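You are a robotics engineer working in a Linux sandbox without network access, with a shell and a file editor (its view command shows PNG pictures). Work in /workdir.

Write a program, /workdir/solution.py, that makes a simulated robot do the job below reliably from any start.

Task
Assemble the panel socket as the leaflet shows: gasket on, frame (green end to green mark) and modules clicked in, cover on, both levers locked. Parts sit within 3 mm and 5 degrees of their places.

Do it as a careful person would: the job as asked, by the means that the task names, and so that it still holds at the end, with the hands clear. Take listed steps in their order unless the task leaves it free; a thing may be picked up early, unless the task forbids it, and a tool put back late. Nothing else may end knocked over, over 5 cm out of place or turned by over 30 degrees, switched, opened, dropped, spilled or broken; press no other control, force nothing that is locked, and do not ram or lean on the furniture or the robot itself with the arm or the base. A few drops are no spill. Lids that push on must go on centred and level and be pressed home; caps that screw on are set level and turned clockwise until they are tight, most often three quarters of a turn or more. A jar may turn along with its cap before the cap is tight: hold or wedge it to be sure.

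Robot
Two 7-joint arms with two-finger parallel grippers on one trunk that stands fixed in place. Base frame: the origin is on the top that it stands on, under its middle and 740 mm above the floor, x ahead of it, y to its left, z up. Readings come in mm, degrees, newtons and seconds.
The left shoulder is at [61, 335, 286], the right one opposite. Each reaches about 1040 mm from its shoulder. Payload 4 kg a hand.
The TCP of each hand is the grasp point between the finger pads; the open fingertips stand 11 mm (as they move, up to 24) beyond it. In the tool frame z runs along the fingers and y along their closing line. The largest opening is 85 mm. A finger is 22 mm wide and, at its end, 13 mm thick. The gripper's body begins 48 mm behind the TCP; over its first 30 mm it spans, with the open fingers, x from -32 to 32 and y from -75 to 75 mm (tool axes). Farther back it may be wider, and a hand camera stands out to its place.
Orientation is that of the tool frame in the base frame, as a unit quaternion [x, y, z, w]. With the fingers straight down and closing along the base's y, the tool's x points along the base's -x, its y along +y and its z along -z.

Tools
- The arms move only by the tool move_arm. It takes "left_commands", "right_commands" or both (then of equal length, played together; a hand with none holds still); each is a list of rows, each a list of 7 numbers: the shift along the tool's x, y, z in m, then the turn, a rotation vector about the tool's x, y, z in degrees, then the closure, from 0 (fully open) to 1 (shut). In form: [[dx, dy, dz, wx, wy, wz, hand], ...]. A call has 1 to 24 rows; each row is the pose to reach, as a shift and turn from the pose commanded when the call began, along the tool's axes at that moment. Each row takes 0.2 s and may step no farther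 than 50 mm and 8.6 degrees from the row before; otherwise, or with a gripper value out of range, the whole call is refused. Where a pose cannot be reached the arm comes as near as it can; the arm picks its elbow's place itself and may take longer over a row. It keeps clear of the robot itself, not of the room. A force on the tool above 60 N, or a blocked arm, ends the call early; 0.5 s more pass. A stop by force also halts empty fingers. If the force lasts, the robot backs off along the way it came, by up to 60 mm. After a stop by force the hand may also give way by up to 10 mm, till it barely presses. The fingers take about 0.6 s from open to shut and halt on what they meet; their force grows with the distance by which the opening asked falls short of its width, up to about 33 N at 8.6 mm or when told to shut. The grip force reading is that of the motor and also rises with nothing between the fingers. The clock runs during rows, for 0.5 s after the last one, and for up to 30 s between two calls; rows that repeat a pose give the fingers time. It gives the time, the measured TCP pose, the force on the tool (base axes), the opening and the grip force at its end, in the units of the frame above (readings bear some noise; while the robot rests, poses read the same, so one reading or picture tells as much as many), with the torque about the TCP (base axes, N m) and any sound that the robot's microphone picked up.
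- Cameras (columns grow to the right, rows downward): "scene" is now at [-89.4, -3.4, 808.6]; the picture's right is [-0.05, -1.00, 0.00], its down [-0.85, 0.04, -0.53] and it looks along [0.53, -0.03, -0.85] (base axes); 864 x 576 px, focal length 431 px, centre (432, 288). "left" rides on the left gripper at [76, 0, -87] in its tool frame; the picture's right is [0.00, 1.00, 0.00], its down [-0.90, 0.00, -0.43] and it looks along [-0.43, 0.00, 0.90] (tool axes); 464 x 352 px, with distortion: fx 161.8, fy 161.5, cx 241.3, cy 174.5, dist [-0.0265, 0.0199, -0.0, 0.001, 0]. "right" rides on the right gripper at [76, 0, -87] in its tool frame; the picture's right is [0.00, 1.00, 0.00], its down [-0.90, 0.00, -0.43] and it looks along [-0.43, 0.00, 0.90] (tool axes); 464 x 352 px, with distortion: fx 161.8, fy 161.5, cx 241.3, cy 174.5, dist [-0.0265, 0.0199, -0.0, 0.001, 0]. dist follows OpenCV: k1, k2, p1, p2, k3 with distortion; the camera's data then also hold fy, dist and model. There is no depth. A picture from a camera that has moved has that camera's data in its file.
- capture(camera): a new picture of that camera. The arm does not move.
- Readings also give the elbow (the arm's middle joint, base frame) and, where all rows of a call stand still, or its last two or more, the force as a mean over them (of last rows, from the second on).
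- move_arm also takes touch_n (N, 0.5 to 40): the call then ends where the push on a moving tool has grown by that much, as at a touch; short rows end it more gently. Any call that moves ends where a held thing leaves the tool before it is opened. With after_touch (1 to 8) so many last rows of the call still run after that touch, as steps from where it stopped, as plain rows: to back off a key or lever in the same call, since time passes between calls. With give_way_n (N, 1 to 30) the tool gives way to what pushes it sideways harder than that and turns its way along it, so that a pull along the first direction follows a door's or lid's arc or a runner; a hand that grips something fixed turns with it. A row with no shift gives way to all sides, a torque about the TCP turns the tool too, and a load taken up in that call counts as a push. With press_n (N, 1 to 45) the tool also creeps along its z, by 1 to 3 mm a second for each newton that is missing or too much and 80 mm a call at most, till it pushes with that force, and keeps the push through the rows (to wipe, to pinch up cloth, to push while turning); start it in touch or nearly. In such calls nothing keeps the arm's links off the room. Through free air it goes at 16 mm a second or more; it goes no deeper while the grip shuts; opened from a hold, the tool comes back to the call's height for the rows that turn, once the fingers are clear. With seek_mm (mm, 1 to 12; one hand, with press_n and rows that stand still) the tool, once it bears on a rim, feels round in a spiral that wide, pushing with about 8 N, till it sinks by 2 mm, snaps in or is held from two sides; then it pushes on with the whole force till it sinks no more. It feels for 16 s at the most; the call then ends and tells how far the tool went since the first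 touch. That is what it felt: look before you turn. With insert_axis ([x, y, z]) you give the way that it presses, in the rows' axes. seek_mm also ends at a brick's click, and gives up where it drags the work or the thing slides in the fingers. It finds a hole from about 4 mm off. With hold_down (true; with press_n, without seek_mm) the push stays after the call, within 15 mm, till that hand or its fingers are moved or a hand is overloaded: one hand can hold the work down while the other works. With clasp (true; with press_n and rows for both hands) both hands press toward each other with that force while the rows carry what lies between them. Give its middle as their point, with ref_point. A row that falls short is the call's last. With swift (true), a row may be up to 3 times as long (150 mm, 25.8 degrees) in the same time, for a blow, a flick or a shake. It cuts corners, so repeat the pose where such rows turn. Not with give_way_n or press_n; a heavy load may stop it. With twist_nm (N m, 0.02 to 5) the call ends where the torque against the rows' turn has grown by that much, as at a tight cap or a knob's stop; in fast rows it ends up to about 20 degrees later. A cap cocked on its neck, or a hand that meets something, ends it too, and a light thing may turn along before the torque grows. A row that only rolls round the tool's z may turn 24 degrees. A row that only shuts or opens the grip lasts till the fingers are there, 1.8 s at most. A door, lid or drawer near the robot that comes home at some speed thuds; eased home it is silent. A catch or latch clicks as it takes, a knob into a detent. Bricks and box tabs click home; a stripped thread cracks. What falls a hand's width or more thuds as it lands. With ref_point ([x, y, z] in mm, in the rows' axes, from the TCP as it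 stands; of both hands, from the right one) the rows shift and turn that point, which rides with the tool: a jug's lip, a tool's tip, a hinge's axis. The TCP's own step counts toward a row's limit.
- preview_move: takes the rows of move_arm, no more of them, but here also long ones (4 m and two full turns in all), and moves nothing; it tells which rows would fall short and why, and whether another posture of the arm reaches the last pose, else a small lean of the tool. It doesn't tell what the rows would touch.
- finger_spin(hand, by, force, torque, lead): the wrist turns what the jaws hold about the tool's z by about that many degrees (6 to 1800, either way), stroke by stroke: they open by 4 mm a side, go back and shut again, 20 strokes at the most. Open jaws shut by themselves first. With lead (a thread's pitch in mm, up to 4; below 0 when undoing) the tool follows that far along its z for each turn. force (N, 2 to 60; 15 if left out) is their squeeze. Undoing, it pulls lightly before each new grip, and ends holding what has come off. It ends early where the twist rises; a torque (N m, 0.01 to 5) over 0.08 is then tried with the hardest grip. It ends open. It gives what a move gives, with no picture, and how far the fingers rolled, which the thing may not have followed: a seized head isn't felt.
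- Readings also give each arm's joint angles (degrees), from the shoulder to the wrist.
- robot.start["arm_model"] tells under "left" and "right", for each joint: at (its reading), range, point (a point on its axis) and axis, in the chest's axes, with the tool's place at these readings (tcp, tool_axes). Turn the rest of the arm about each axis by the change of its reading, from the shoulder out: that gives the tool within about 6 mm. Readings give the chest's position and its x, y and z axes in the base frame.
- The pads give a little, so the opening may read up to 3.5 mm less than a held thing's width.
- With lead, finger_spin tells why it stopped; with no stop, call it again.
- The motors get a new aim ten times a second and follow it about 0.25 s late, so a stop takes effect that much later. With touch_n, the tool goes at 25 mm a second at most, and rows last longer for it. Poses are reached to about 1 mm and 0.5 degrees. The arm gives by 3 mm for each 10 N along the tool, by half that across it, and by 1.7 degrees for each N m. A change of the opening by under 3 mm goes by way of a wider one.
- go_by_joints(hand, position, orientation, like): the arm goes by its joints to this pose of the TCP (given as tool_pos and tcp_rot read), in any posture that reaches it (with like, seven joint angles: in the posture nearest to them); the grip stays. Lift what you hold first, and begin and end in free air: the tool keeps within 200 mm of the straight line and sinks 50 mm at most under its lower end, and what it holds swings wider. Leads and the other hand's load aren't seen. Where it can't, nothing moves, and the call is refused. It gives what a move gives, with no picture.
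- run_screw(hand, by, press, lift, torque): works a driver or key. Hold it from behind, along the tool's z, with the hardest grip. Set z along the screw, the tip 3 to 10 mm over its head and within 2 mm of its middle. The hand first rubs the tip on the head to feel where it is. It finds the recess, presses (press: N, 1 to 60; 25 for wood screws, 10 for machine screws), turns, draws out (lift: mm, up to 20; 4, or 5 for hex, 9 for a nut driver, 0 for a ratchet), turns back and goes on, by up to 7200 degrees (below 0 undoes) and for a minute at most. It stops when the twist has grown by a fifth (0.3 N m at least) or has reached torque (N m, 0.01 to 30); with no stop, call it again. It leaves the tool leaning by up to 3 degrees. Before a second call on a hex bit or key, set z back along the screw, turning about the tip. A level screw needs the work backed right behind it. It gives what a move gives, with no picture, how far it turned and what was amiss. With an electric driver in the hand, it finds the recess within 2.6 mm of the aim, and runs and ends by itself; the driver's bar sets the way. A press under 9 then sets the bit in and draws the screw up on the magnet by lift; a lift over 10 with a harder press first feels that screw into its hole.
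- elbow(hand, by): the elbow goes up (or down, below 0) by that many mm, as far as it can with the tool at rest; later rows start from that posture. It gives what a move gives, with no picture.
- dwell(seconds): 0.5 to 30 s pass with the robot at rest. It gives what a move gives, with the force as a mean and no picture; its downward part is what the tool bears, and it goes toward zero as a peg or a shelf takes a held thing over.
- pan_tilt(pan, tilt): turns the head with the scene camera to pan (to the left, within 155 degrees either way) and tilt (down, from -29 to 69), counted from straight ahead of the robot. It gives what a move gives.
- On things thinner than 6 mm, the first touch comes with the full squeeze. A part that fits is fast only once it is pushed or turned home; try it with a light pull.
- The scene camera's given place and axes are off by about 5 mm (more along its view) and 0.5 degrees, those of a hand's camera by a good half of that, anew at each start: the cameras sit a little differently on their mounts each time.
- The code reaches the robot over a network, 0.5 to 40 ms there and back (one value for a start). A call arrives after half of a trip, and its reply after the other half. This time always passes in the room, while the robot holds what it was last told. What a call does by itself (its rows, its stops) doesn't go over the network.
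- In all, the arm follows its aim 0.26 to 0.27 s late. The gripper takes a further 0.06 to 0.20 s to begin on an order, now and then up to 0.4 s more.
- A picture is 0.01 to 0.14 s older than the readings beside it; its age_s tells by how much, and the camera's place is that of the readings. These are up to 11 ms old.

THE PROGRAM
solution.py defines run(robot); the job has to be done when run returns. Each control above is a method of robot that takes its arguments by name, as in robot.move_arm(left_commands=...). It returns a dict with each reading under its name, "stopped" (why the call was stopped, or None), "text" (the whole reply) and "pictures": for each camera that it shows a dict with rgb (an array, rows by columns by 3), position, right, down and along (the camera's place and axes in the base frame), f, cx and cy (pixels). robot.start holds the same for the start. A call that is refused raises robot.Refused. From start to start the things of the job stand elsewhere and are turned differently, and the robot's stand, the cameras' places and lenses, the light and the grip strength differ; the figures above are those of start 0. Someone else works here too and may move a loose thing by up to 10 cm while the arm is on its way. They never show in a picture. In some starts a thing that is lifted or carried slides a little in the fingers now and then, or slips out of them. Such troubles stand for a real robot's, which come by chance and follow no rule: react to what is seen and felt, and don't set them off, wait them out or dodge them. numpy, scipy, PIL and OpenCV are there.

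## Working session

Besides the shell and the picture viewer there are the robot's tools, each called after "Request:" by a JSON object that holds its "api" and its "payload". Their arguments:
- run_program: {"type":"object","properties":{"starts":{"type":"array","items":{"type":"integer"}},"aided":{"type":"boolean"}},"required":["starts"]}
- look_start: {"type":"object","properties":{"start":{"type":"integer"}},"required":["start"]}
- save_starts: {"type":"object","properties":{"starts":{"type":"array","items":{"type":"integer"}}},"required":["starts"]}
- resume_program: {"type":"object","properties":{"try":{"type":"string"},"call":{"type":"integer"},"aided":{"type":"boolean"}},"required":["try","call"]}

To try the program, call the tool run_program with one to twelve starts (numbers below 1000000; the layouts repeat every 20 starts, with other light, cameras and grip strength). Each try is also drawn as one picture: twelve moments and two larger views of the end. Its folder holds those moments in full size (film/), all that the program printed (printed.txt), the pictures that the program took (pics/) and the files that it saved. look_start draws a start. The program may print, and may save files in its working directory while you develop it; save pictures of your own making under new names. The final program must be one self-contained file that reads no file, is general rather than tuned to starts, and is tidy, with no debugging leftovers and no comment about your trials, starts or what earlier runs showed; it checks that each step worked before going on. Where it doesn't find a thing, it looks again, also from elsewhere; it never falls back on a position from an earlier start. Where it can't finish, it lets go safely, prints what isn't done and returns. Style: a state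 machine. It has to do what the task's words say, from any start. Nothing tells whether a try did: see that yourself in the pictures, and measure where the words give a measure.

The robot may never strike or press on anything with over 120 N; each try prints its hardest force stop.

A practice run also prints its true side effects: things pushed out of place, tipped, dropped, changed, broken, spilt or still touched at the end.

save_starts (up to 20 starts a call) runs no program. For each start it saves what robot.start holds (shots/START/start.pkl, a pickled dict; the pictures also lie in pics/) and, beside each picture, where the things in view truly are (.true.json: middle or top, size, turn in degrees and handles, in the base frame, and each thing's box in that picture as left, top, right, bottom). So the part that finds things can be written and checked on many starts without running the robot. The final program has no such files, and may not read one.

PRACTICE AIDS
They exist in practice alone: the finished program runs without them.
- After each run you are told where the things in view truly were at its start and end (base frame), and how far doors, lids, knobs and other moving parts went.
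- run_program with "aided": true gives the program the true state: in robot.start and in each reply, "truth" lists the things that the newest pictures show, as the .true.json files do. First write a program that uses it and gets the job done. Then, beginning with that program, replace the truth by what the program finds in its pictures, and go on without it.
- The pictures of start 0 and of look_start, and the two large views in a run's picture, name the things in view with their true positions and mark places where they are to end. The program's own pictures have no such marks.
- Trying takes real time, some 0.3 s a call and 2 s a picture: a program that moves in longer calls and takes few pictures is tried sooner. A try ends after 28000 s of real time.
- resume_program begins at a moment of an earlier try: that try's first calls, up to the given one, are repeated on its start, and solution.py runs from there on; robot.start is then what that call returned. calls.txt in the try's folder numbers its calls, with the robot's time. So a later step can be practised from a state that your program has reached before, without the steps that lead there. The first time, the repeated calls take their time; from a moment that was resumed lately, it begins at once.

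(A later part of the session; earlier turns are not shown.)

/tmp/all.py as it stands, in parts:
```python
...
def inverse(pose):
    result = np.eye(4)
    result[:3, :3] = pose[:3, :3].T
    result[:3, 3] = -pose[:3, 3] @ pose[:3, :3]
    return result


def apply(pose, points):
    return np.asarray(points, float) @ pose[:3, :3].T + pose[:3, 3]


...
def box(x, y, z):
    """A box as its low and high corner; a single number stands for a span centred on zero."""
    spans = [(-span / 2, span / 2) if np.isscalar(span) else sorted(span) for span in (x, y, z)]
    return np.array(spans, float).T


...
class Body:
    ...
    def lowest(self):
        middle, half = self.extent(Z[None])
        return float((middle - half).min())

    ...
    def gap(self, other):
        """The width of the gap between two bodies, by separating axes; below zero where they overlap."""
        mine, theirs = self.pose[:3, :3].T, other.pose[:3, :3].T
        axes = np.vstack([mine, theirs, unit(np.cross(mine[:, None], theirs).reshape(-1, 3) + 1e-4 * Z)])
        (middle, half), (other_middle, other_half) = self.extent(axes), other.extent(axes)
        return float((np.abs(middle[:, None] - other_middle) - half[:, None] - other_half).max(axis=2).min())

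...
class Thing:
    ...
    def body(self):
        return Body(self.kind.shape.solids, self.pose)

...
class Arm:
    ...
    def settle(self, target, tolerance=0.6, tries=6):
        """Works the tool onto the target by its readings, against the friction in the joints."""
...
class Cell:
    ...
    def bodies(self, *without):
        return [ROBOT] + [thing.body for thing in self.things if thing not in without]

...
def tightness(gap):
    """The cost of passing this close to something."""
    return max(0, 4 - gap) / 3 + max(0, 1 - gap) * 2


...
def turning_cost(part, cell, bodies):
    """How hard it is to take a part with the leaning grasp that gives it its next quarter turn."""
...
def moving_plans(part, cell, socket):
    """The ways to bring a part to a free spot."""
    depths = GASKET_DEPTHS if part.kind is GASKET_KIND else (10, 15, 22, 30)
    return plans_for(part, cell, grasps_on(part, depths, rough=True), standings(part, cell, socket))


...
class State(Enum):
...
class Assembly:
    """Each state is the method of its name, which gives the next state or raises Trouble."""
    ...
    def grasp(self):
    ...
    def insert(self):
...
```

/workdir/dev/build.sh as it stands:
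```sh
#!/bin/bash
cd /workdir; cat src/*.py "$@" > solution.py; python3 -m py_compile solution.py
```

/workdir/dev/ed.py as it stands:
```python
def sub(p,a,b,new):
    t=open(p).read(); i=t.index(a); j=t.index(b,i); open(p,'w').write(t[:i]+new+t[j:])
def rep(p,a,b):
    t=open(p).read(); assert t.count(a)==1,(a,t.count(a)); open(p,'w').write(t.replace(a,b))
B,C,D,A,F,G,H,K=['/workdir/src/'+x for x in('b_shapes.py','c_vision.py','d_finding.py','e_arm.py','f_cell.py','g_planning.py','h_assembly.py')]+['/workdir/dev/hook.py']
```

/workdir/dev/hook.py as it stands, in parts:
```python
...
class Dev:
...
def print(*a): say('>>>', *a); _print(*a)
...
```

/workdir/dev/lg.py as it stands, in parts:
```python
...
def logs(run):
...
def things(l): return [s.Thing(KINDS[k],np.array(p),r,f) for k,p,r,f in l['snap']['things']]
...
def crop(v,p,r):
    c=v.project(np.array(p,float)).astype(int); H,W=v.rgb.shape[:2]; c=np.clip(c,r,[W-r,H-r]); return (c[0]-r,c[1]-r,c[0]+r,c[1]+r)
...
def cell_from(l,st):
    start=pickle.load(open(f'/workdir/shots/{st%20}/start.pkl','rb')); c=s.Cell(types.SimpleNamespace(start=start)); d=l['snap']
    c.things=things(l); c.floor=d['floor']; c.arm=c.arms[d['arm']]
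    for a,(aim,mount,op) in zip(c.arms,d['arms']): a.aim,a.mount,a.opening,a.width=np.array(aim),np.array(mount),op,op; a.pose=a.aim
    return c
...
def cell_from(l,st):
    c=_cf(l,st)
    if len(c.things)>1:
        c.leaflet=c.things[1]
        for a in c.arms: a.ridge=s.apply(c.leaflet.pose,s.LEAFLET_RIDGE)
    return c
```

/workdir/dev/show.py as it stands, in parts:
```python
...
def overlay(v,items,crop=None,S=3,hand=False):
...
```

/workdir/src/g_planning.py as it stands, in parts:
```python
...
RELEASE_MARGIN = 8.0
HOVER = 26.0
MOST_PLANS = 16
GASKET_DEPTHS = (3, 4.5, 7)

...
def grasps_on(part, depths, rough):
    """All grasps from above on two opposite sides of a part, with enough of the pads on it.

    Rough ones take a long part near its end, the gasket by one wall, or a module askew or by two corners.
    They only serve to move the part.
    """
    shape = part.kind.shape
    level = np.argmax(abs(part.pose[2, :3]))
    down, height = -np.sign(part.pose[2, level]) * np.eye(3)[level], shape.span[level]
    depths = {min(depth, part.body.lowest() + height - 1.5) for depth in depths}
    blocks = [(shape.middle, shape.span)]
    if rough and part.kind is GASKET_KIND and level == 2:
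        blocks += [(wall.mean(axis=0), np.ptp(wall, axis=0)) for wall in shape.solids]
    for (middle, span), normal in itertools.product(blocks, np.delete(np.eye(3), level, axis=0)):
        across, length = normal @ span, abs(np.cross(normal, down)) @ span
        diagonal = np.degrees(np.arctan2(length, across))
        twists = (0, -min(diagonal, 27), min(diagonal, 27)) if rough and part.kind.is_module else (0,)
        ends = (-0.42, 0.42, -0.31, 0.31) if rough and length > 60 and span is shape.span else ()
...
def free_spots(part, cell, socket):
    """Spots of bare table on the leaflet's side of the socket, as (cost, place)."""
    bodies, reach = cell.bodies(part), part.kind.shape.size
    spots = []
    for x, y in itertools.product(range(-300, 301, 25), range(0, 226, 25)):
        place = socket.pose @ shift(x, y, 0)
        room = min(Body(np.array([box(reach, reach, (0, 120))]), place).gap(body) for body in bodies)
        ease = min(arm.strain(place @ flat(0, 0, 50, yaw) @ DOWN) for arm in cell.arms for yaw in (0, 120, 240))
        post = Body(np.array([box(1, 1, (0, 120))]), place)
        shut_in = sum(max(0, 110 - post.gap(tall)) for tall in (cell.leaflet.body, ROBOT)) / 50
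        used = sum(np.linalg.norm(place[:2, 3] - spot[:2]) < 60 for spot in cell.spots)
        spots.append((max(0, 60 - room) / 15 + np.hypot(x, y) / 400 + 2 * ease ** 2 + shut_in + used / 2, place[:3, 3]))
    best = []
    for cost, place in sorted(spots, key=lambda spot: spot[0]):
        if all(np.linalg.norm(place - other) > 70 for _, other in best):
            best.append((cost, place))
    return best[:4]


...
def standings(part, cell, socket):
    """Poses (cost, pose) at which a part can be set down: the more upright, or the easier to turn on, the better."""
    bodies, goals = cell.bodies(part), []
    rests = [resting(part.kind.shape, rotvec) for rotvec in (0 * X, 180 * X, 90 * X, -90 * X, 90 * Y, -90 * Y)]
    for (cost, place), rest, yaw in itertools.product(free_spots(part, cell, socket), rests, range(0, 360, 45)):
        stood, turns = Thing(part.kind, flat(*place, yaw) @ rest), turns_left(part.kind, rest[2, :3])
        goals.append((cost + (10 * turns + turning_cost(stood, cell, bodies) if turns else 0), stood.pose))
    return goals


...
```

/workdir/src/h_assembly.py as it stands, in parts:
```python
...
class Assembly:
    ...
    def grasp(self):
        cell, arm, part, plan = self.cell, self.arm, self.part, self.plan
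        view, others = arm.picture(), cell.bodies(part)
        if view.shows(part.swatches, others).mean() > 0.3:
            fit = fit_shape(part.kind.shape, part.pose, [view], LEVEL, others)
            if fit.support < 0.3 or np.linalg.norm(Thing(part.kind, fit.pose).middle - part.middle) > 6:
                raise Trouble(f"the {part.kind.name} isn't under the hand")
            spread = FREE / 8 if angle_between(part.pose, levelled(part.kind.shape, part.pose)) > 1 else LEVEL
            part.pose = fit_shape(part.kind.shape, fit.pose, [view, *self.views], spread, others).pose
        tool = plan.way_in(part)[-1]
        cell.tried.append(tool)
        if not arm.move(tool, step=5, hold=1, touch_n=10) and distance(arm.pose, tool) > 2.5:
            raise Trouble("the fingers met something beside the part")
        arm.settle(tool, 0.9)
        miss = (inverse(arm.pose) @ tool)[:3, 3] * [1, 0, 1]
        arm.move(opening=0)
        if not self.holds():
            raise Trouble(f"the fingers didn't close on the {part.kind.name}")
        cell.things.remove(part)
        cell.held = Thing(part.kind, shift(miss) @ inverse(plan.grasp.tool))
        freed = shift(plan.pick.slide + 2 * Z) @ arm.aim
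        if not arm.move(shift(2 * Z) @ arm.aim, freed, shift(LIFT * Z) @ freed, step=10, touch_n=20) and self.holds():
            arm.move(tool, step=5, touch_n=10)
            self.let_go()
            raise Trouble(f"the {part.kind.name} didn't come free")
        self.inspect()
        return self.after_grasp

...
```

View /tmp/v.png

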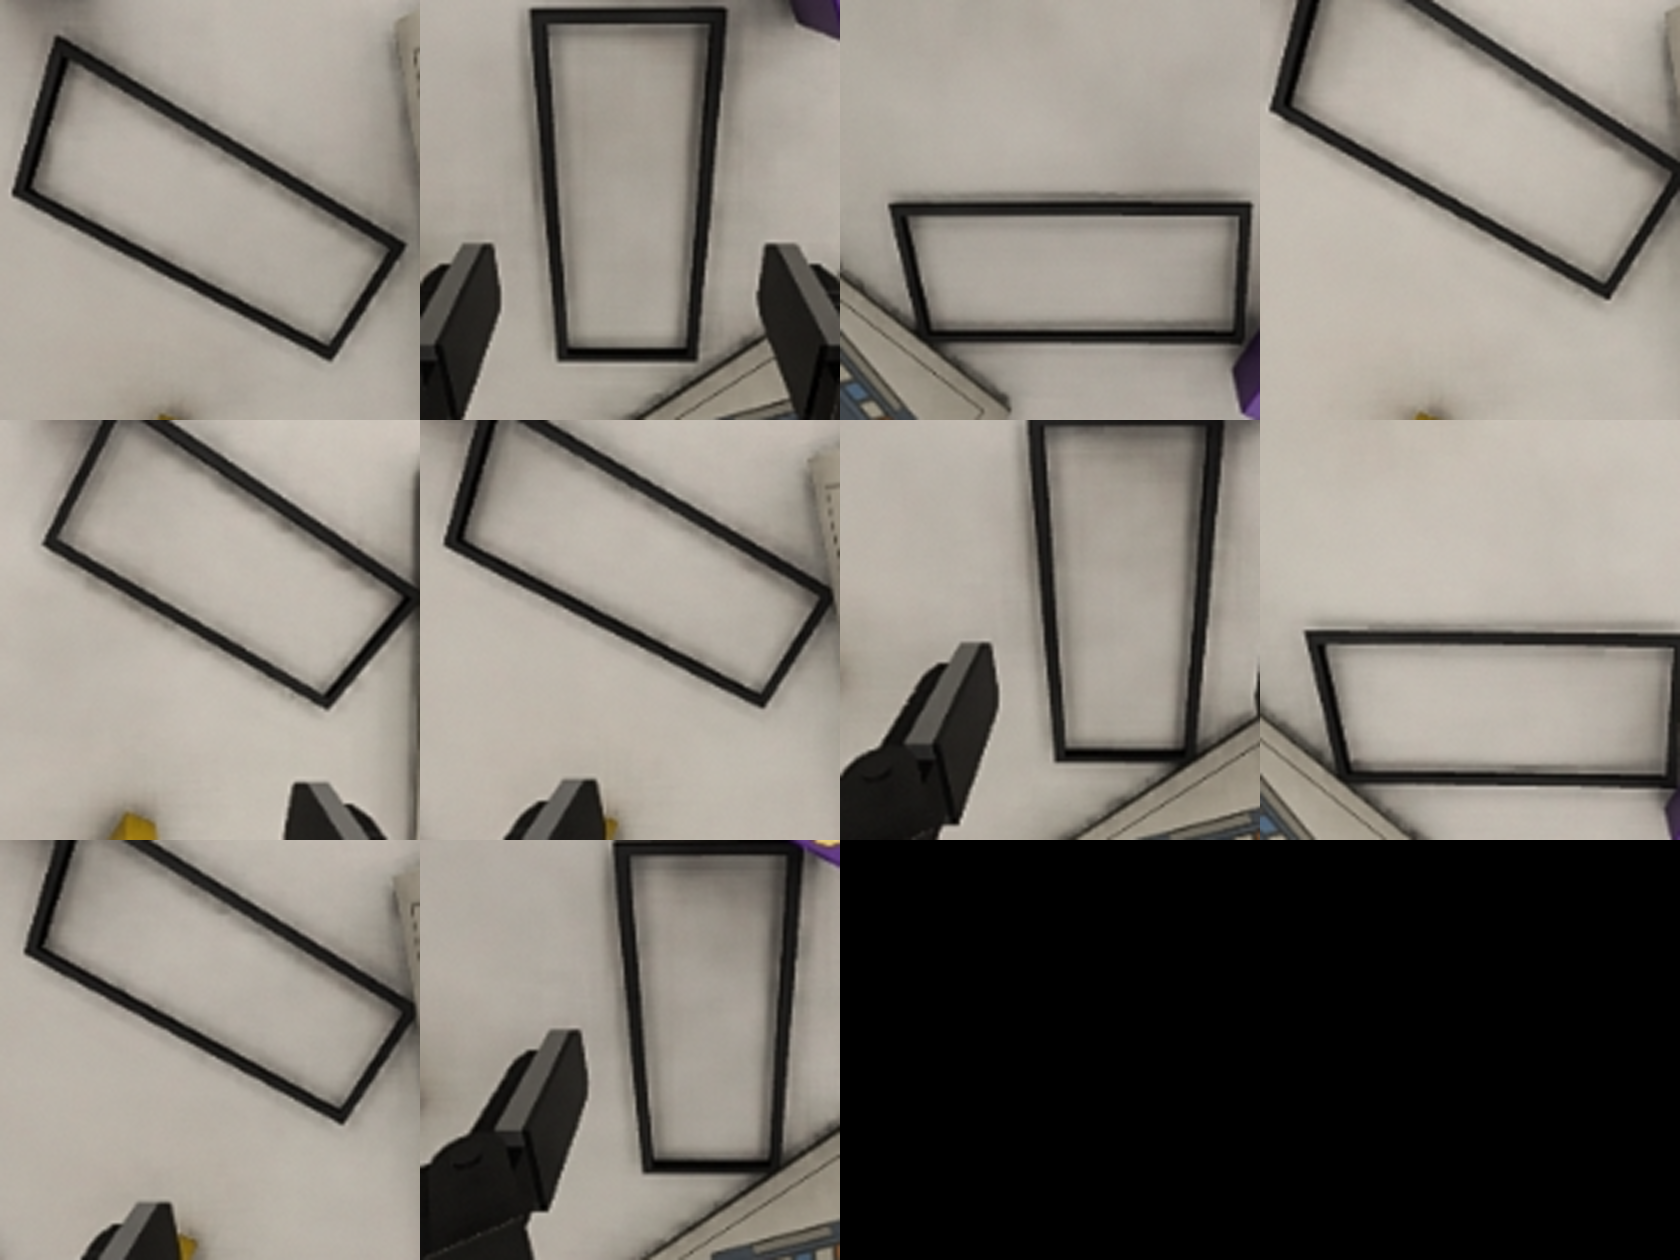

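```bash
cd /workdir; cat > /tmp/e.py <<'EOF'
import sys; sys.path.insert(0,'/workdir/dev')
from ed import *
rep(G,'''part.body.lowest() + height - 1.5)''','''part.body.lowest() + height - OVER_TABLE)''')
rep(G,'''HOVER = 26.0
''','''HOVER = 26.0
OVER_TABLE = 0.8  # how close the fingertips come to it
''')
rep(H,'''arm.settle(tool, 0.9)''','''arm.settle(tool, min(0.9, plan.grasp.depth / 8))''')
EOF
python3 /tmp/e.py
cat > dev/wall.py <<'EOF'

# ---- test: take the gasket off the table several times
Dev.walls = 0
_fp, _done = fitting_plans, Assembly.done
def fitting_plans(part, step, cell):
    Dev.walls += 1
    return [] if Dev.walls <= 5 else _fp(part, step, cell)
def done(self, seat):
    _done(self, seat); return State.FINISH
Assembly.done = done
EOF
bash dev/build.sh dev/hook.py dev/wall.py
```

```text
(no output)
```

Request:
{"api": "run_program", "payload": {"starts": [77,83,66,72], "aided": true}}

```text
start 77: the program ran to its end; ended at 495 s after 333 calls; force stops 0; side effects: none; picture: runs/038_start77/film.png
truly, at the start (base frame, mm): gasket middle [357.0, 193.0, 17.0], turned 137.0 degrees; socket cover middle [382.0, -37.0, 21.0], turned -110.0 degrees; module frame middle [266.0, 173.0, 23.0], turned 150.0 degrees; orange power module middle [545.0, -386.0, 17.0], turned -66.0 degrees; white signal module middle [658.0, -28.0, 17.0], turned 30.0 degrees; blue air module middle [733.0, -324.0, 17.0], turned 53.0 degrees; white signal module middle [598.0, 21.0, 17.0], turned -24.0 degrees; purple data module middle [534.0, -292.0, 17.0], turned 117.0 degrees; yellow brake module middle [438.0, -148.0, 17.0], turned -176.0 degrees; left locking lever middle [582.0, -87.0, 52.0], turned to 45.0 degrees (shut 0.0, open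 45.0); leaflet middle [222.0, -239.0, 133.0], turned 134.0 degrees; right locking lever middle [478.0, 16.0, 52.0], turned to 45.0 degrees (shut 0.0, open 45.0); ribbed parts board middle [299.0, 131.0, 7.0], turned 137.0 degrees; module stand middle [675.0, -223.0, 6.0], turned 135.0 degrees
truly, at the end (base frame, mm): gasket middle [531.0, -35.0, 65.0], turned -45.0 degrees; socket cover middle [382.0, -37.0, 21.0], turned -110.0 degrees; module frame middle [266.0, 173.0, 23.0], turned 150.0 degrees; orange power module middle [545.0, -386.0, 17.0], turned -66.0 degrees; white signal module middle [658.0, -28.0, 17.0], turned 30.0 degrees; blue air module middle [733.0, -324.0, 17.0], turned 53.0 degrees; white signal module middle [598.0, 21.0, 17.0], turned -24.0 degrees; purple data module middle [534.0, -292.0, 17.0], turned 117.0 degrees; yellow brake module middle [438.0, -148.0, 17.0], turned -176.0 degrees
truly, parts that move: left locking lever turns from 0 (shut) to 45 (open) degrees: 45 at the start, 45 to 45 on the way, 45 at the end; right locking lever turns from 0 (shut) to 45 (open) degrees: 45 at the start, 45 to 45 on the way, 45 at the end
Not done: frame, orange module, white module, blue module, white module, purple module, yellow module, cover, lever at the green end, lever at the plain end
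troubles 0 moves 0 cpu132 390 MB

start 83: the program ran to its end; ended at 597 s after 366 calls; force stops 0; side effects: none; picture: runs/038_start83/film.png
truly, at the start (base frame, mm): gasket middle [340.0, 247.0, 17.0], turned 119.0 degrees; socket cover middle [128.0, 241.0, 23.0], turned 22.0 degrees; module frame middle [419.0, -64.0, 18.0], turned 89.0 degrees; orange power module middle [473.0, -132.0, 17.0], turned 114.0 degrees; white signal module middle [566.0, -1.0, 7.0], turned 118.0 degrees; blue air module middle [575.0, 65.0, 17.0], turned -129.0 degrees; white signal module middle [538.0, 93.0, 17.0], turned -29.0 degrees; purple data module middle [453.0, -188.0, 17.0], turned -120.0 degrees; yellow brake module middle [522.0, -239.0, 17.0], turned -154.0 degrees; right locking lever middle [408.0, 87.0, 52.0], turned to 45.0 degrees (shut 0.0, open 45.0); leaflet middle [259.0, -216.0, 133.0], turned 144.0 degrees; left locking lever middle [511.0, -17.0, 52.0], turned to 45.0 degrees (shut 0.0, open 45.0); ribbed parts board middle [266.0, 205.0, 7.0], turned 119.0 degrees; module stand middle [605.0, -152.0, 6.0], turned 135.0 degrees
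truly, at the end (base frame, mm): gasket middle [460.0, 35.0, 65.0], turned 135.0 degrees; socket cover middle [128.0, 241.0, 23.0], turned 22.0 degrees; module frame middle [419.0, -64.0, 18.0], turned 89.0 degrees; orange power module middle [473.0, -132.0, 17.0], turned 114.0 degrees; white signal module middle [566.0, -1.0, 7.0], turned 118.0 degrees; blue air module middle [575.0, 65.0, 17.0], turned -129.0 degrees; white signal module middle [538.0, 93.0, 17.0], turned -29.0 degrees; purple data module middle [453.0, -188.0, 17.0], turned -120.0 degrees; yellow brake module middle [522.0, -239.0, 17.0], turned -154.0 degrees; connector hood middle [494.0, -719.0, 28.0], turned 140.0 degrees
truly, parts that move: right locking lever turns from 0 (shut) to 45 (open) degrees: 45 at the start, 45 to 45 on the way, 45 at the end; left locking lever turns from 0 (shut) to 45 (open) degrees: 45 at the start, 45 to 45 on the way, 45 at the end
grasp: the gasket has left the fingers
recover: the gasket has been dropped
Not done: frame, orange module, white module, blue module, white module, purple module, yellow module, cover, lever at the green end, lever at the plain end
troubles 1 moves 0 cpu163 428 MB

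start 66: the program ran to its end; ended at 560 s after 344 calls; force stops 0; side effects: none; picture: runs/038_start66/film.png
truly, at the start (base frame, mm): gasket middle [326.0, 190.0, 17.0], turned 129.0 degrees; socket cover middle [241.0, 35.0, 31.0], turned -85.0 degrees; module frame middle [351.0, -54.0, 11.0], turned -50.0 degrees; orange power module middle [698.0, -237.0, 17.0], turned -146.0 degrees; white signal module middle [629.0, -27.0, 17.0], turned 70.0 degrees; blue air module middle [486.0, 128.0, 17.0], turned -173.0 degrees; white signal module middle [602.0, -288.0, 17.0], turned -102.0 degrees; purple data module middle [562.0, 86.0, 17.0], turned 180.0 degrees; yellow brake module middle [463.0, -94.0, 17.0], turned 83.0 degrees; right locking lever middle [408.0, 87.0, 52.0], turned to 45.0 degrees (shut 0.0, open 45.0); leaflet middle [269.0, -264.0, 133.0], turned 135.0 degrees; left locking lever middle [511.0, -17.0, 52.0], turned to 45.0 degrees (shut 0.0, open 45.0); module stand middle [605.0, -152.0, 6.0], turned 135.0 degrees; ribbed parts board middle [261.0, 136.0, 7.0], turned 129.0 degrees
truly, at the end (base frame, mm): gasket middle [460.0, 35.0, 65.0], turned 135.0 degrees; socket cover middle [241.0, 35.0, 31.0], turned -85.0 degrees; module frame middle [351.0, -54.0, 11.0], turned -50.0 degrees; orange power module middle [698.0, -237.0, 17.0], turned -146.0 degrees; white signal module middle [629.0, -27.0, 17.0], turned 70.0 degrees; blue air module middle [486.0, 128.0, 17.0], turned -173.0 degrees; white signal module middle [602.0, -288.0, 17.0], turned -102.0 degrees; purple data module middle [562.0, 86.0, 17.0], turned 180.0 degrees; yellow brake module middle [463.0, -94.0, 17.0], turned 83.0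 degrees; connector hood middle [494.0, -719.0, 28.0], turned 140.0 degrees
truly, parts that move: right locking lever turns from 0 (shut) to 45 (open) degrees: 45 at the start, 45 to 45 on the way, 45 at the end; left locking lever turns from 0 (shut) to 45 (open) degrees: 45 at the start, 45 to 45 on the way, 45 at the end
set_down: the right arm was stopped on its way
recover: the gasket has been dropped
Not done: frame, orange module, white module, blue module, white module, purple module, yellow module, cover, lever at the green end, lever at the plain end
troubles 1 moves 0 cpu189 394 MB

start 72: the program ran to its end; ended at 441 s after 293 calls; force stops 0; side effects: none; picture: runs/038_start72/film.png
truly, at the start (base frame, mm): gasket middle [720.0, 114.0, 17.0], turned 39.0 degrees; socket cover middle [640.0, 339.0, 23.0], turned 15.0 degrees; module frame middle [668.0, 181.0, 25.0], turned 39.0 degrees; orange power module middle [259.0, -25.0, 17.0], turned -64.0 degrees; white signal module middle [466.0, 189.0, 17.0], turned 128.0 degrees; blue air module middle [396.0, -225.0, 17.0], turned -148.0 degrees; white signal module middle [231.0, -87.0, 17.0], turned -164.0 degrees; purple data module middle [416.0, -32.0, 17.0], turned -126.0 degrees; yellow brake module middle [489.0, 111.0, 17.0], turned 177.0 degrees; left locking lever middle [478.0, -17.0, 52.0], turned to 45.0 degrees (shut 0.0, open 45.0); leaflet middle [319.0, 321.0, 133.0], turned 50.0 degrees; module stand middle [343.0, -110.0, 6.0], turned 45.0 degrees; right locking lever middle [582.0, 87.0, 52.0], turned to 45.0 degrees (shut 0.0, open 45.0); ribbed parts board middle [667.0, 180.0, 7.0], turned 39.0 degrees
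truly, at the end (base frame, mm): gasket middle [530.0, 36.0, 65.0], turned 45.0 degrees; socket cover middle [640.0, 339.0, 23.0], turned 15.0 degrees; module frame middle [668.0, 181.0, 25.0], turned 39.0 degrees; orange power module middle [259.0, -25.0, 17.0], turned -64.0 degrees; white signal module middle [466.0, 189.0, 17.0], turned 128.0 degrees; blue air module middle [396.0, -225.0, 17.0], turned -148.0 degrees; white signal module middle [231.0, -87.0, 17.0], turned -164.0 degrees; purple data module middle [416.0, -32.0, 17.0], turned -126.0 degrees; yellow brake module middle [489.0, 111.0, 17.0], turned 177.0 degrees
truly, parts that move: left locking lever turns from 0 (shut) to 45 (open) degrees: 45 at the start, 45 to 45 on the way, 45 at the end; right locking lever turns from 0 (shut) to 45 (open) degrees: 45 at the start, 45 to 45 on the way, 45 at the end
Not done: frame, orange module, white module, blue module, white module, purple module, yellow module, cover, lever at the green end, lever at the plain end
troubles 0 moves 0 cpu126 394 MB
```

```bash
cd /workdir; for s in 77 83 66 72; do grep "plan\|>>>\|LOST\|in hand\|down to" runs/038_start$s/dev.txt | grep -v "Not done" | sed 's/LOST.*left_width/LOST /' | cut -c1-120 | awk '/in hand/{ if (p) next; p=1 } !/in hand/{p=0} {print}'; echo; done
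```

```text
[137 250s]   plan right SET_DOWN cost5.9 g1.4 p0.0 w52.0 open68.0 d4.5 lean0 slide[0. 0. 0.]
[150 265s]     in hand [ 0.3 -0.2  0.5] r[ 0.  -0.6  0.2] w51.9 sup0.89/0.89 err[-0.2  0.  -1.1] tilt0
[169 293s]   plan right SET_DOWN cost5.6 g0.9 p0.0 w52.0 open68.0 d4.1 lean0 slide[0. 0. 0.]
[182 307s]     in hand [ 0.1 -0.2  0.5] r[ 0.1 -0.4 -0.1] w52.3 sup0.90/0.90 err[-0.4  0.7 -1.2] tilt0
[201 330s]   plan right SET_DOWN cost6.3 g1.1 p0.0 w52.0 open68.0 d4.2 lean0 slide[0. 0. 0.]
[212 343s]     in hand [-0.1 -0.2  0.6] r[ 0.1 -0.3 -0.1] w52.2 sup0.93/0.93 err[-0.2  0.4 -0.8] tilt0
[232 371s]   plan right SET_DOWN cost6.3 g0.9 p0.0 w52.0 open68.0 d4.1 lean0 slide[0. 0. 0.]
[245 385s]     in hand [-0.1 -0.2  0.4] r[ 0.  -0.4 -0.1] w51.7 sup0.91/0.91 err[-0.2  0.4 -1.4] tilt0
[264 412s]   plan right SET_DOWN cost6.9 g1.2 p0.6 w52.0 open68.0 d3.0 lean8 slide[8. 0. 0.]
[277 427s]     in hand [ 0.2 -0.   0.2] r[-0.1  0.2 -0.1] w51.8 sup0.88/0.88 err[ 0.7 -0.2 -1. ] tilt7
[297 450s]   plan right INSERT cost1.2 g1.2 p0.0 w52.0 open68.0 d3.0 lean3 slide[0. 0. 0.]
[308 462s]     in hand [-0.1 -0.3  0.1] r[ 0.  -0.2 -0.3] w52.2 sup0.93/0.93 err[-0.2  0.2 -0.8] tilt3
[316 473s]     down to 3.0 [-0.6  0.5  0.7] [-0.2 -0.4]
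[333 495s] >>> troubles 0 moves 0 cpu132 390 MB

[140 250s]   plan right SET_DOWN cost5.0 g0.9 p0.0 w52.0 open68.0 d4.5 lean0 slide[0. 0. 0.]
[146 259s]     LOST : 85.1 left_finger_force: 0.0 left_joint angles: [-66.4, 11.8, -1.6, 79.7, 0.3, 88.5, 90.1] left_elb
[148 260s] >>> grasp: the gasket has left the fingers
[149 261s] >>> recover: the gasket has been dropped
[206 385s]   plan right SET_DOWN cost5.2 g1.1 p0.0 w52.0 open68.0 d4.5 lean0 slide[0. 0. 0.]
[217 398s]     in hand [-0.6 -0.1  0.1] r[0.  0.  0.1] w51.7 sup0.89/0.89 err[-0.4 -0.6 -0.5] tilt0
[238 427s]   plan right SET_DOWN cost5.3 g0.9 p0.0 w52.0 open68.0 d4.2 lean0 slide[0. 0. 0.]
[249 440s]     in hand [-0.2 -0.1  0.2] r[ 0.  -0.2 -0. ] w51.7 sup0.84/0.84 err[-0.   0.6 -1.1] tilt0
[269 465s]   plan right SET_DOWN cost5.8 g1.1 p0.0 w52.0 open68.0 d4.2 lean0 slide[0. 0. 0.]
[282 480s]     in hand [-0.1 -0.   0.2] r[ 0.  -0.6  0. ] w51.8 sup0.86/0.86 err[-0.4  0.1 -0.7] tilt1
[303 514s]   plan right SET_DOWN cost7.0 g1.2 p0.9 w52.0 open68.0 d3.0 lean3 slide[-8.  0.  0.]
[316 528s]     in hand [-0.3 -0.1 -0.1] r[ 0.  -0.7 -0. ] w51.9 sup0.79/0.79 err[-0.1  0.2 -1. ] tilt3
[336 554s]   plan right INSERT cost1.4 g1.4 p0.0 w52.0 open68.0 d4.2 lean0 slide[0. 0. 0.]
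[343 562s]     in hand [ 0.  -0.3  0.4] r[ 0.1 -0.6 -0.3] w51.8 sup0.81/0.81 err[-0.6  0.5 -0.2] tilt0
[350 574s]     down to 9.7 [ 0.2 -0.1 -0.6] [-0.5 -0.8]
[366 597s] >>> troubles 1 moves 0 cpu163 428 MB

[134 256s]   plan right SET_DOWN cost5.5 g0.9 p0.0 w52.0 open68.0 d4.5 lean0 slide[0. 0. 0.]
[144 267s]     in hand [ 0.4 -0.3  0.4] r[0.  2.2 0.3] w52.0 sup0.64/0.68 err[-0.4  0.8 -1.1] tilt0
[163 292s]   plan right SET_DOWN cost5.7 g0.9 p0.0 w52.0 open68.0 d4.2 lean0 slide[0. 0. 0.]
[170 301s]     in hand [ 0.3 -0.3  0. ] r[ 0.1 -0.7  0.2] w51.9 sup0.69/0.69 err[-0.3  0.2 -0. ] tilt0
[188 323s]   plan right SET_DOWN cost6.4 g1.1 p0.0 w52.0 open68.0 d4.1 lean0 slide[0. 0. 0.]
[201 338s]     in hand [-0.4 -0.3 -0.3] r[ 0.  -1.6 -0.1] w51.9 sup0.76/0.76 err[-0.7  1.  -1. ] tilt0
[223 370s]   plan right SET_DOWN cost7.0 g1.2 p0.5 w52.0 open68.0 d3.0 lean7 slide[8. 0. 0.]
[236 384s]     in hand [-0.6 -0.5 -0.2] r[ 0.1 -1.6 -0. ] w51.8 sup0.70/0.70 err[ 0.1 -0.3 -1.9] tilt7
[238 390s]     LOST : 85.1 left_finger_force: 0.0 left_joint angles: [-61.9, 11.7, 4.4, 79.7, -1.1, 88.6, 91.4] left_elb
[238 390s] >>> set_down: the right arm was stopped on its way
[239 390s] >>> recover: the gasket has been dropped
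[282 484s]   plan right SET_DOWN cost6.8 g1.2 p0.0 w52.0 open68.0 d3.0 lean6 slide[0. 0. 0.]
[291 494s]     in hand [-0.2 -0.1 -0.3] r[ 0.  -2.  -0.1] w51.9 sup0.72/0.72 err[-0.3  0.4 -1.2] tilt6
[309 515s]   plan right INSERT cost1.4 g1.4 p0.0 w52.0 open68.0 d4.2 lean0 slide[0. 0. 0.]
[322 530s]     in hand [ 0.5 -0.2  0.1] r[ 0.1 -0.8  0.2] w52.0 sup0.66/0.66 err[ 0.  -0.1 -0.9] tilt1
[329 542s]     down to 3.3 [-0.7  1.9  0.8] [0.  0.4]
[344 560s] >>> troubles 1 moves 0 cpu189 394 MB

[130 239s]   plan left SET_DOWN cost5.5 g1.2 p0.0 w52.0 open68.0 d3.0 lean0 slide[0. 0. 0.]
[143 253s]     in hand [1.2 0.1 0. ] r[-0.  -1.2 -0.3] w52.1 sup0.77/0.77 err[-0.3 -0.2 -0.6] tilt0
[162 278s]   plan left SET_DOWN cost4.7 g0.9 p0.0 w52.0 open68.0 d4.2 lean0 slide[0. 0. 0.]
[169 287s]     in hand [0.2 0.1 0. ] r[ 0.  -0.9  0.1] w51.9 sup0.76/0.76 err[-0.6 -0.6 -0.1] tilt0
[187 308s]   plan left SET_DOWN cost5.4 g1.1 p0.0 w52.0 open68.0 d4.2 lean0 slide[0. 0. 0.]
[194 317s]     in hand [-0.1  0.1 -0. ] r[-0.  -0.5  0. ] w52.2 sup0.82/0.82 err[-0.1 -0.2  0. ] tilt0
[212 340s]   plan left SET_DOWN cost5.9 g1.1 p0.0 w52.0 open68.0 d4.1 lean0 slide[0. 0. 0.]
[219 348s]     in hand [ 0.3  0.1 -0. ] r[-0.  -1.3  0.2] w51.8 sup0.78/0.78 err[-0.8  0.3 -0.8] tilt0
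[237 370s]   plan left SET_DOWN cost6.6 g1.4 p0.0 w52.0 open68.0 d4.2 lean0 slide[0. 0. 0.]
[245 380s]     in hand [-0.2  0.1  0.2] r[-0.1 -0.8  0.1] w52.1 sup0.72/0.72 err[-0.4  0.1  0.3] tilt0
[263 402s]   plan left INSERT cost2.3 g1.2 p1.1 w52.0 open68.0 d3.0 lean6 slide[0. 0. 0.]
[271 412s]     in hand [-0.2 -0.  -0.2] r[ 0.1 -0.9 -0.1] w51.9 sup0.74/0.74 err[-1.  -0.2 -1. ] tilt6
[277 420s]     down to 3.2 [-0.5 -0.9 -0.1] [-0.5  0.2]
[293 441s] >>> troubles 0 moves 0 cpu126 394 MB
```

```bash
cd /workdir/dev; export OMP_NUM_THREADS=1; grep -h "look gasket" ../runs/038_start{77,83,66,72}/dev.txt | cut -c1-100; python3 - <<'EOF'
import sys; sys.path.insert(0,'/workdir/dev')
from lg import *
ims=[]
for run,c in (('038_start77',262),('038_start77',295),('038_start83',301),('038_start66',221),('038_start66',280),('038_start72',261)):
    L=[l for l in logs(run) if l['calls']<=c][-1]
    p=[t['centre'] for t in L['truth'] if 'gasket' in t['name']][0]
    ims.append(cv2.cvtColor(overlay(L['view'],[],crop(L['view'],p,100),2),cv2.COLOR_RGB2BGR))
cv2.imwrite('/tmp/v.png',np.vstack([np.hstack(ims[:3]),np.hstack(ims[3:])]))
EOF
```

```text
[135 242s]   look gasket 0.80 [284. -40.  17.] tilt0 err[ 0.1  0.6 -0.5] tilt0 2
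[167 286s]   look gasket 0.81 [-101.  122.    2.] tilt0 err[-0.5 -0.  -0.5] tilt0 2
[198 324s]   look gasket 0.82 [-101.  126.    2.] tilt0 err[-0.3  0.1 -0.5] tilt0 2
[230 363s]   look gasket 0.85 [-99. 202.   2.] tilt0 err[-0.2  0.2 -0.5] tilt0 2
[262 405s]   look gasket 0.64 [-152.    1.    9.] tilt8 err[-0.   0.5 -0.8] tilt7 2
[295 445s]   look gasket 0.93 [-276.  150.    5.] tilt3 err[-0.1 -0.4 -1.3] tilt3 2
[138 243s]   look gasket 0.78 [234. -65.  16.] tilt0 err[ 0.1 -0.2 -0.6] tilt0 2
[204 378s]   look gasket 0.82 [234. -66.  16.] tilt0 err[-0.1  0.5 -0.5] tilt0 3
[235 420s]   look gasket 0.84 [ 98. 148.   2.] tilt0 err[ 0.5 -0.4 -0.5] tilt0 2
[267 458s]   look gasket 0.83 [ 99. 150.   2.] tilt0 err[-0.2 -0.2 -0.5] tilt0 2
[300 506s]   look gasket 0.93 [150.  48.   4.] tilt3 err[-0.2  0.2 -1.7] tilt3 2
[334 550s]   look gasket 0.81 [102. 149.   2.] tilt0 err[ 0.1  0.  -0.5] tilt0 2
[132 248s]   look gasket 0.68 [204. -15.  17.] tilt0 err[ 0.4 -0.1 -0.5] tilt0 2
[161 287s]   look gasket 0.73 [-174.  176.    2.] tilt0 err[-0.7  0.7 -0.5] tilt0 2
[186 317s]   look gasket 0.74 [-175.  175.    2.] tilt0 err[-0.5  0.  -0.5] tilt0 2
[220 362s]   look gasket 0.54 [-150.    0.    9.] tilt7 err[ 0.2  0.5 -1.3] tilt7 2
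[280 474s]   look gasket 0.70 [-172.  131.    8.] tilt6 err[-0.3  0.5 -1.2] tilt6 3
[307 512s]   look gasket 0.75 [-174.  174.    2.] tilt0 err[-0.5  0.3 -0.5] tilt0 2
[128 230s]   look gasket 0.72 [190. -78.  16.] tilt0 err[-0.1 -0.  -0.5] tilt0 2
[160 273s]   look gasket 0.73 [-77. 148.   3.] tilt0 err[-0.7  0.1 -0.5] tilt0 2
[185 303s]   look gasket 0.75 [-75. 149.   3.] tilt0 err[-0.4 -0.  -0.5] tilt0 2
[210 334s]   look gasket 0.73 [-75. 151.   2.] tilt0 err[-0.5  0.1 -0.5] tilt0 2
[235 364s]   look gasket 0.74 [-76. 150.   3.] tilt0 err[-0.8 -0.  -0.5] tilt0 2
[261 397s]   look gasket 0.82 [-124.  100.    8.] tilt6 err[-0.  -0.3 -1.2] tilt6 2
```

View /tmp/v.png

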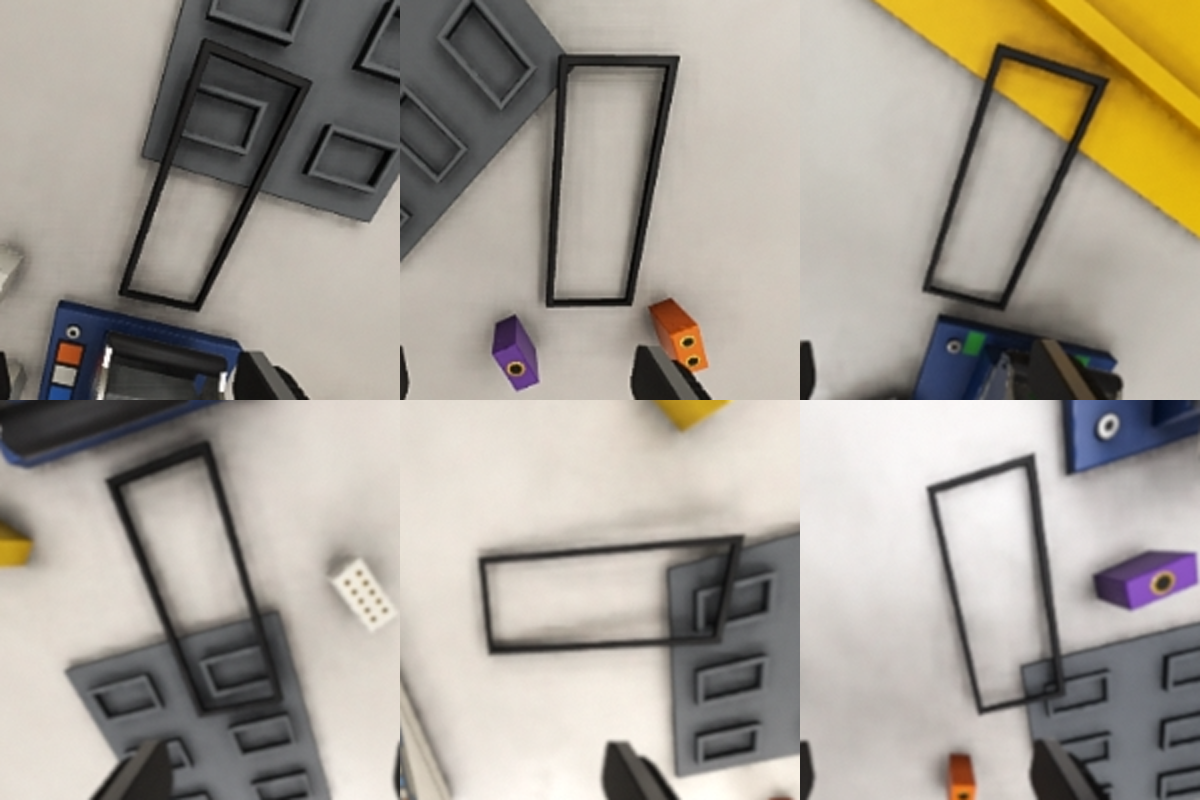

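```bash
cd /workdir; cat > /tmp/e.py <<'EOF'
import sys; sys.path.insert(0,'/workdir/dev')
from ed import *
rep(G,'''box(reach, reach, (0, 120))''','''box(reach, reach, 240)''')
rep(G,'''        goals.append((cost + (10 * turns + turning_cost(stood, cell, bodies) if turns else 0), stood.pose))
''','''        cost += tightness(min(stood.body.gap(body) for body in bodies) - 5)
        goals.append((cost + (10 * turns + turning_cost(stood, cell, bodies) if turns else 0), stood.pose))
''')
EOF
python3 /tmp/e.py; bash dev/build.sh; cd dev; export OMP_NUM_THREADS=1; cat > y7.py <<'EOF'
from lg import *
for run,calls in (('038_start77',230),('038_start77',262),('038_start83',267),('038_start66',186),('038_start72',235),('035_start78',340),('035_start77',209),('035_start77',243)):
    L=logs(run); l=[x for x in L if x['calls']<=calls][-1]
    c=cell_from(l,int(run.split('start')[1])); part=c.things[l['snap']['part']]
    out=[]
    for k in range(5):
        t0=time.time(); P=s.moving_plans(part,c,c.things[0])
        if not P: out.append('none'); break
        st=s.Thing(part.kind,P[0].goal); c.spots.append(st.middle)
        out.append(f"{s.apply(s.inverse(c.things[0].pose),st.middle)[:2].round()} c{P[0].cost:.1f} gap{min(st.body.gap(b) for b in c.bodies(part)):.0f} {time.time()-t0:.0f}s")
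    print(run,part.kind.name,' | '.join(out),flush=True)
EOF
python3 y7.py
```

```text
038_start77 gasket [-100.  200.] c6.6 gap10 2s | [-100.  200.] c7.1 gap10 3s | [-100.  125.] c7.9 gap5 3s | [-100.  125.] c8.4 gap5 3s | [-100.  125.] c8.9 gap5 3s
038_start77 gasket [-100.  200.] c6.6 gap10 5s | [-100.  200.] c7.1 gap10 4s | [-100.  125.] c8.0 gap5 5s | [-100.  125.] c8.5 gap5 6s | [-100.  125.] c9.0 gap5 8s
038_start83 gasket [100. 150.] c4.8 gap28 2s | [100. 150.] c5.3 gap28 3s | [100. 150.] c5.8 gap28 2s | [100. 150.] c6.3 gap28 3s | [125.  75.] c6.5 gap24 3s
038_start66 gasket [-175.  175.] c5.2 gap15 3s | [-175.  175.] c5.7 gap15 2s | [-175.  175.] c6.2 gap15 3s | [-100.  175.] c6.3 gap15 3s | [-175.  175.] c6.7 gap15 2s
038_start72 gasket [-75. 150.] c4.2 gap28 3s | [-75. 150.] c4.7 gap28 2s | [-75. 150.] c5.2 gap28 3s | [-75. 150.] c5.7 gap28 3s | [-75. 150.] c6.2 gap28 2s
035_start78 frame [-225.  175.] c5.6 gap29 11s | [-300.  175.] c5.7 gap29 9s | [-150.  175.] c6.0 gap39 8s | [-225.  175.] c6.1 gap29 7s | [-300.  175.] c6.2 gap29 7s
035_start77 cover [100. 150.] c2.7 gap28 4s | [100. 150.] c3.2 gap28 4s | [100. 150.] c3.7 gap28 3s | [100. 150.] c4.2 gap28 3s | [100. 150.] c4.7 gap28 3s
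035_start77 frame [-100.  125.] c4.0 gap13 3s | [-100.  125.] c4.5 gap13 3s | [-100.  200.] c5.0 gap15 3s | [-100.  125.] c5.0 gap13 3s | [-100.  200.] c5.5 gap15 2s
```

```bash
cd /workdir; cp -r src dev/src_v10b; bash dev/build.sh dev/hook.py
```

```text
(no output)
```

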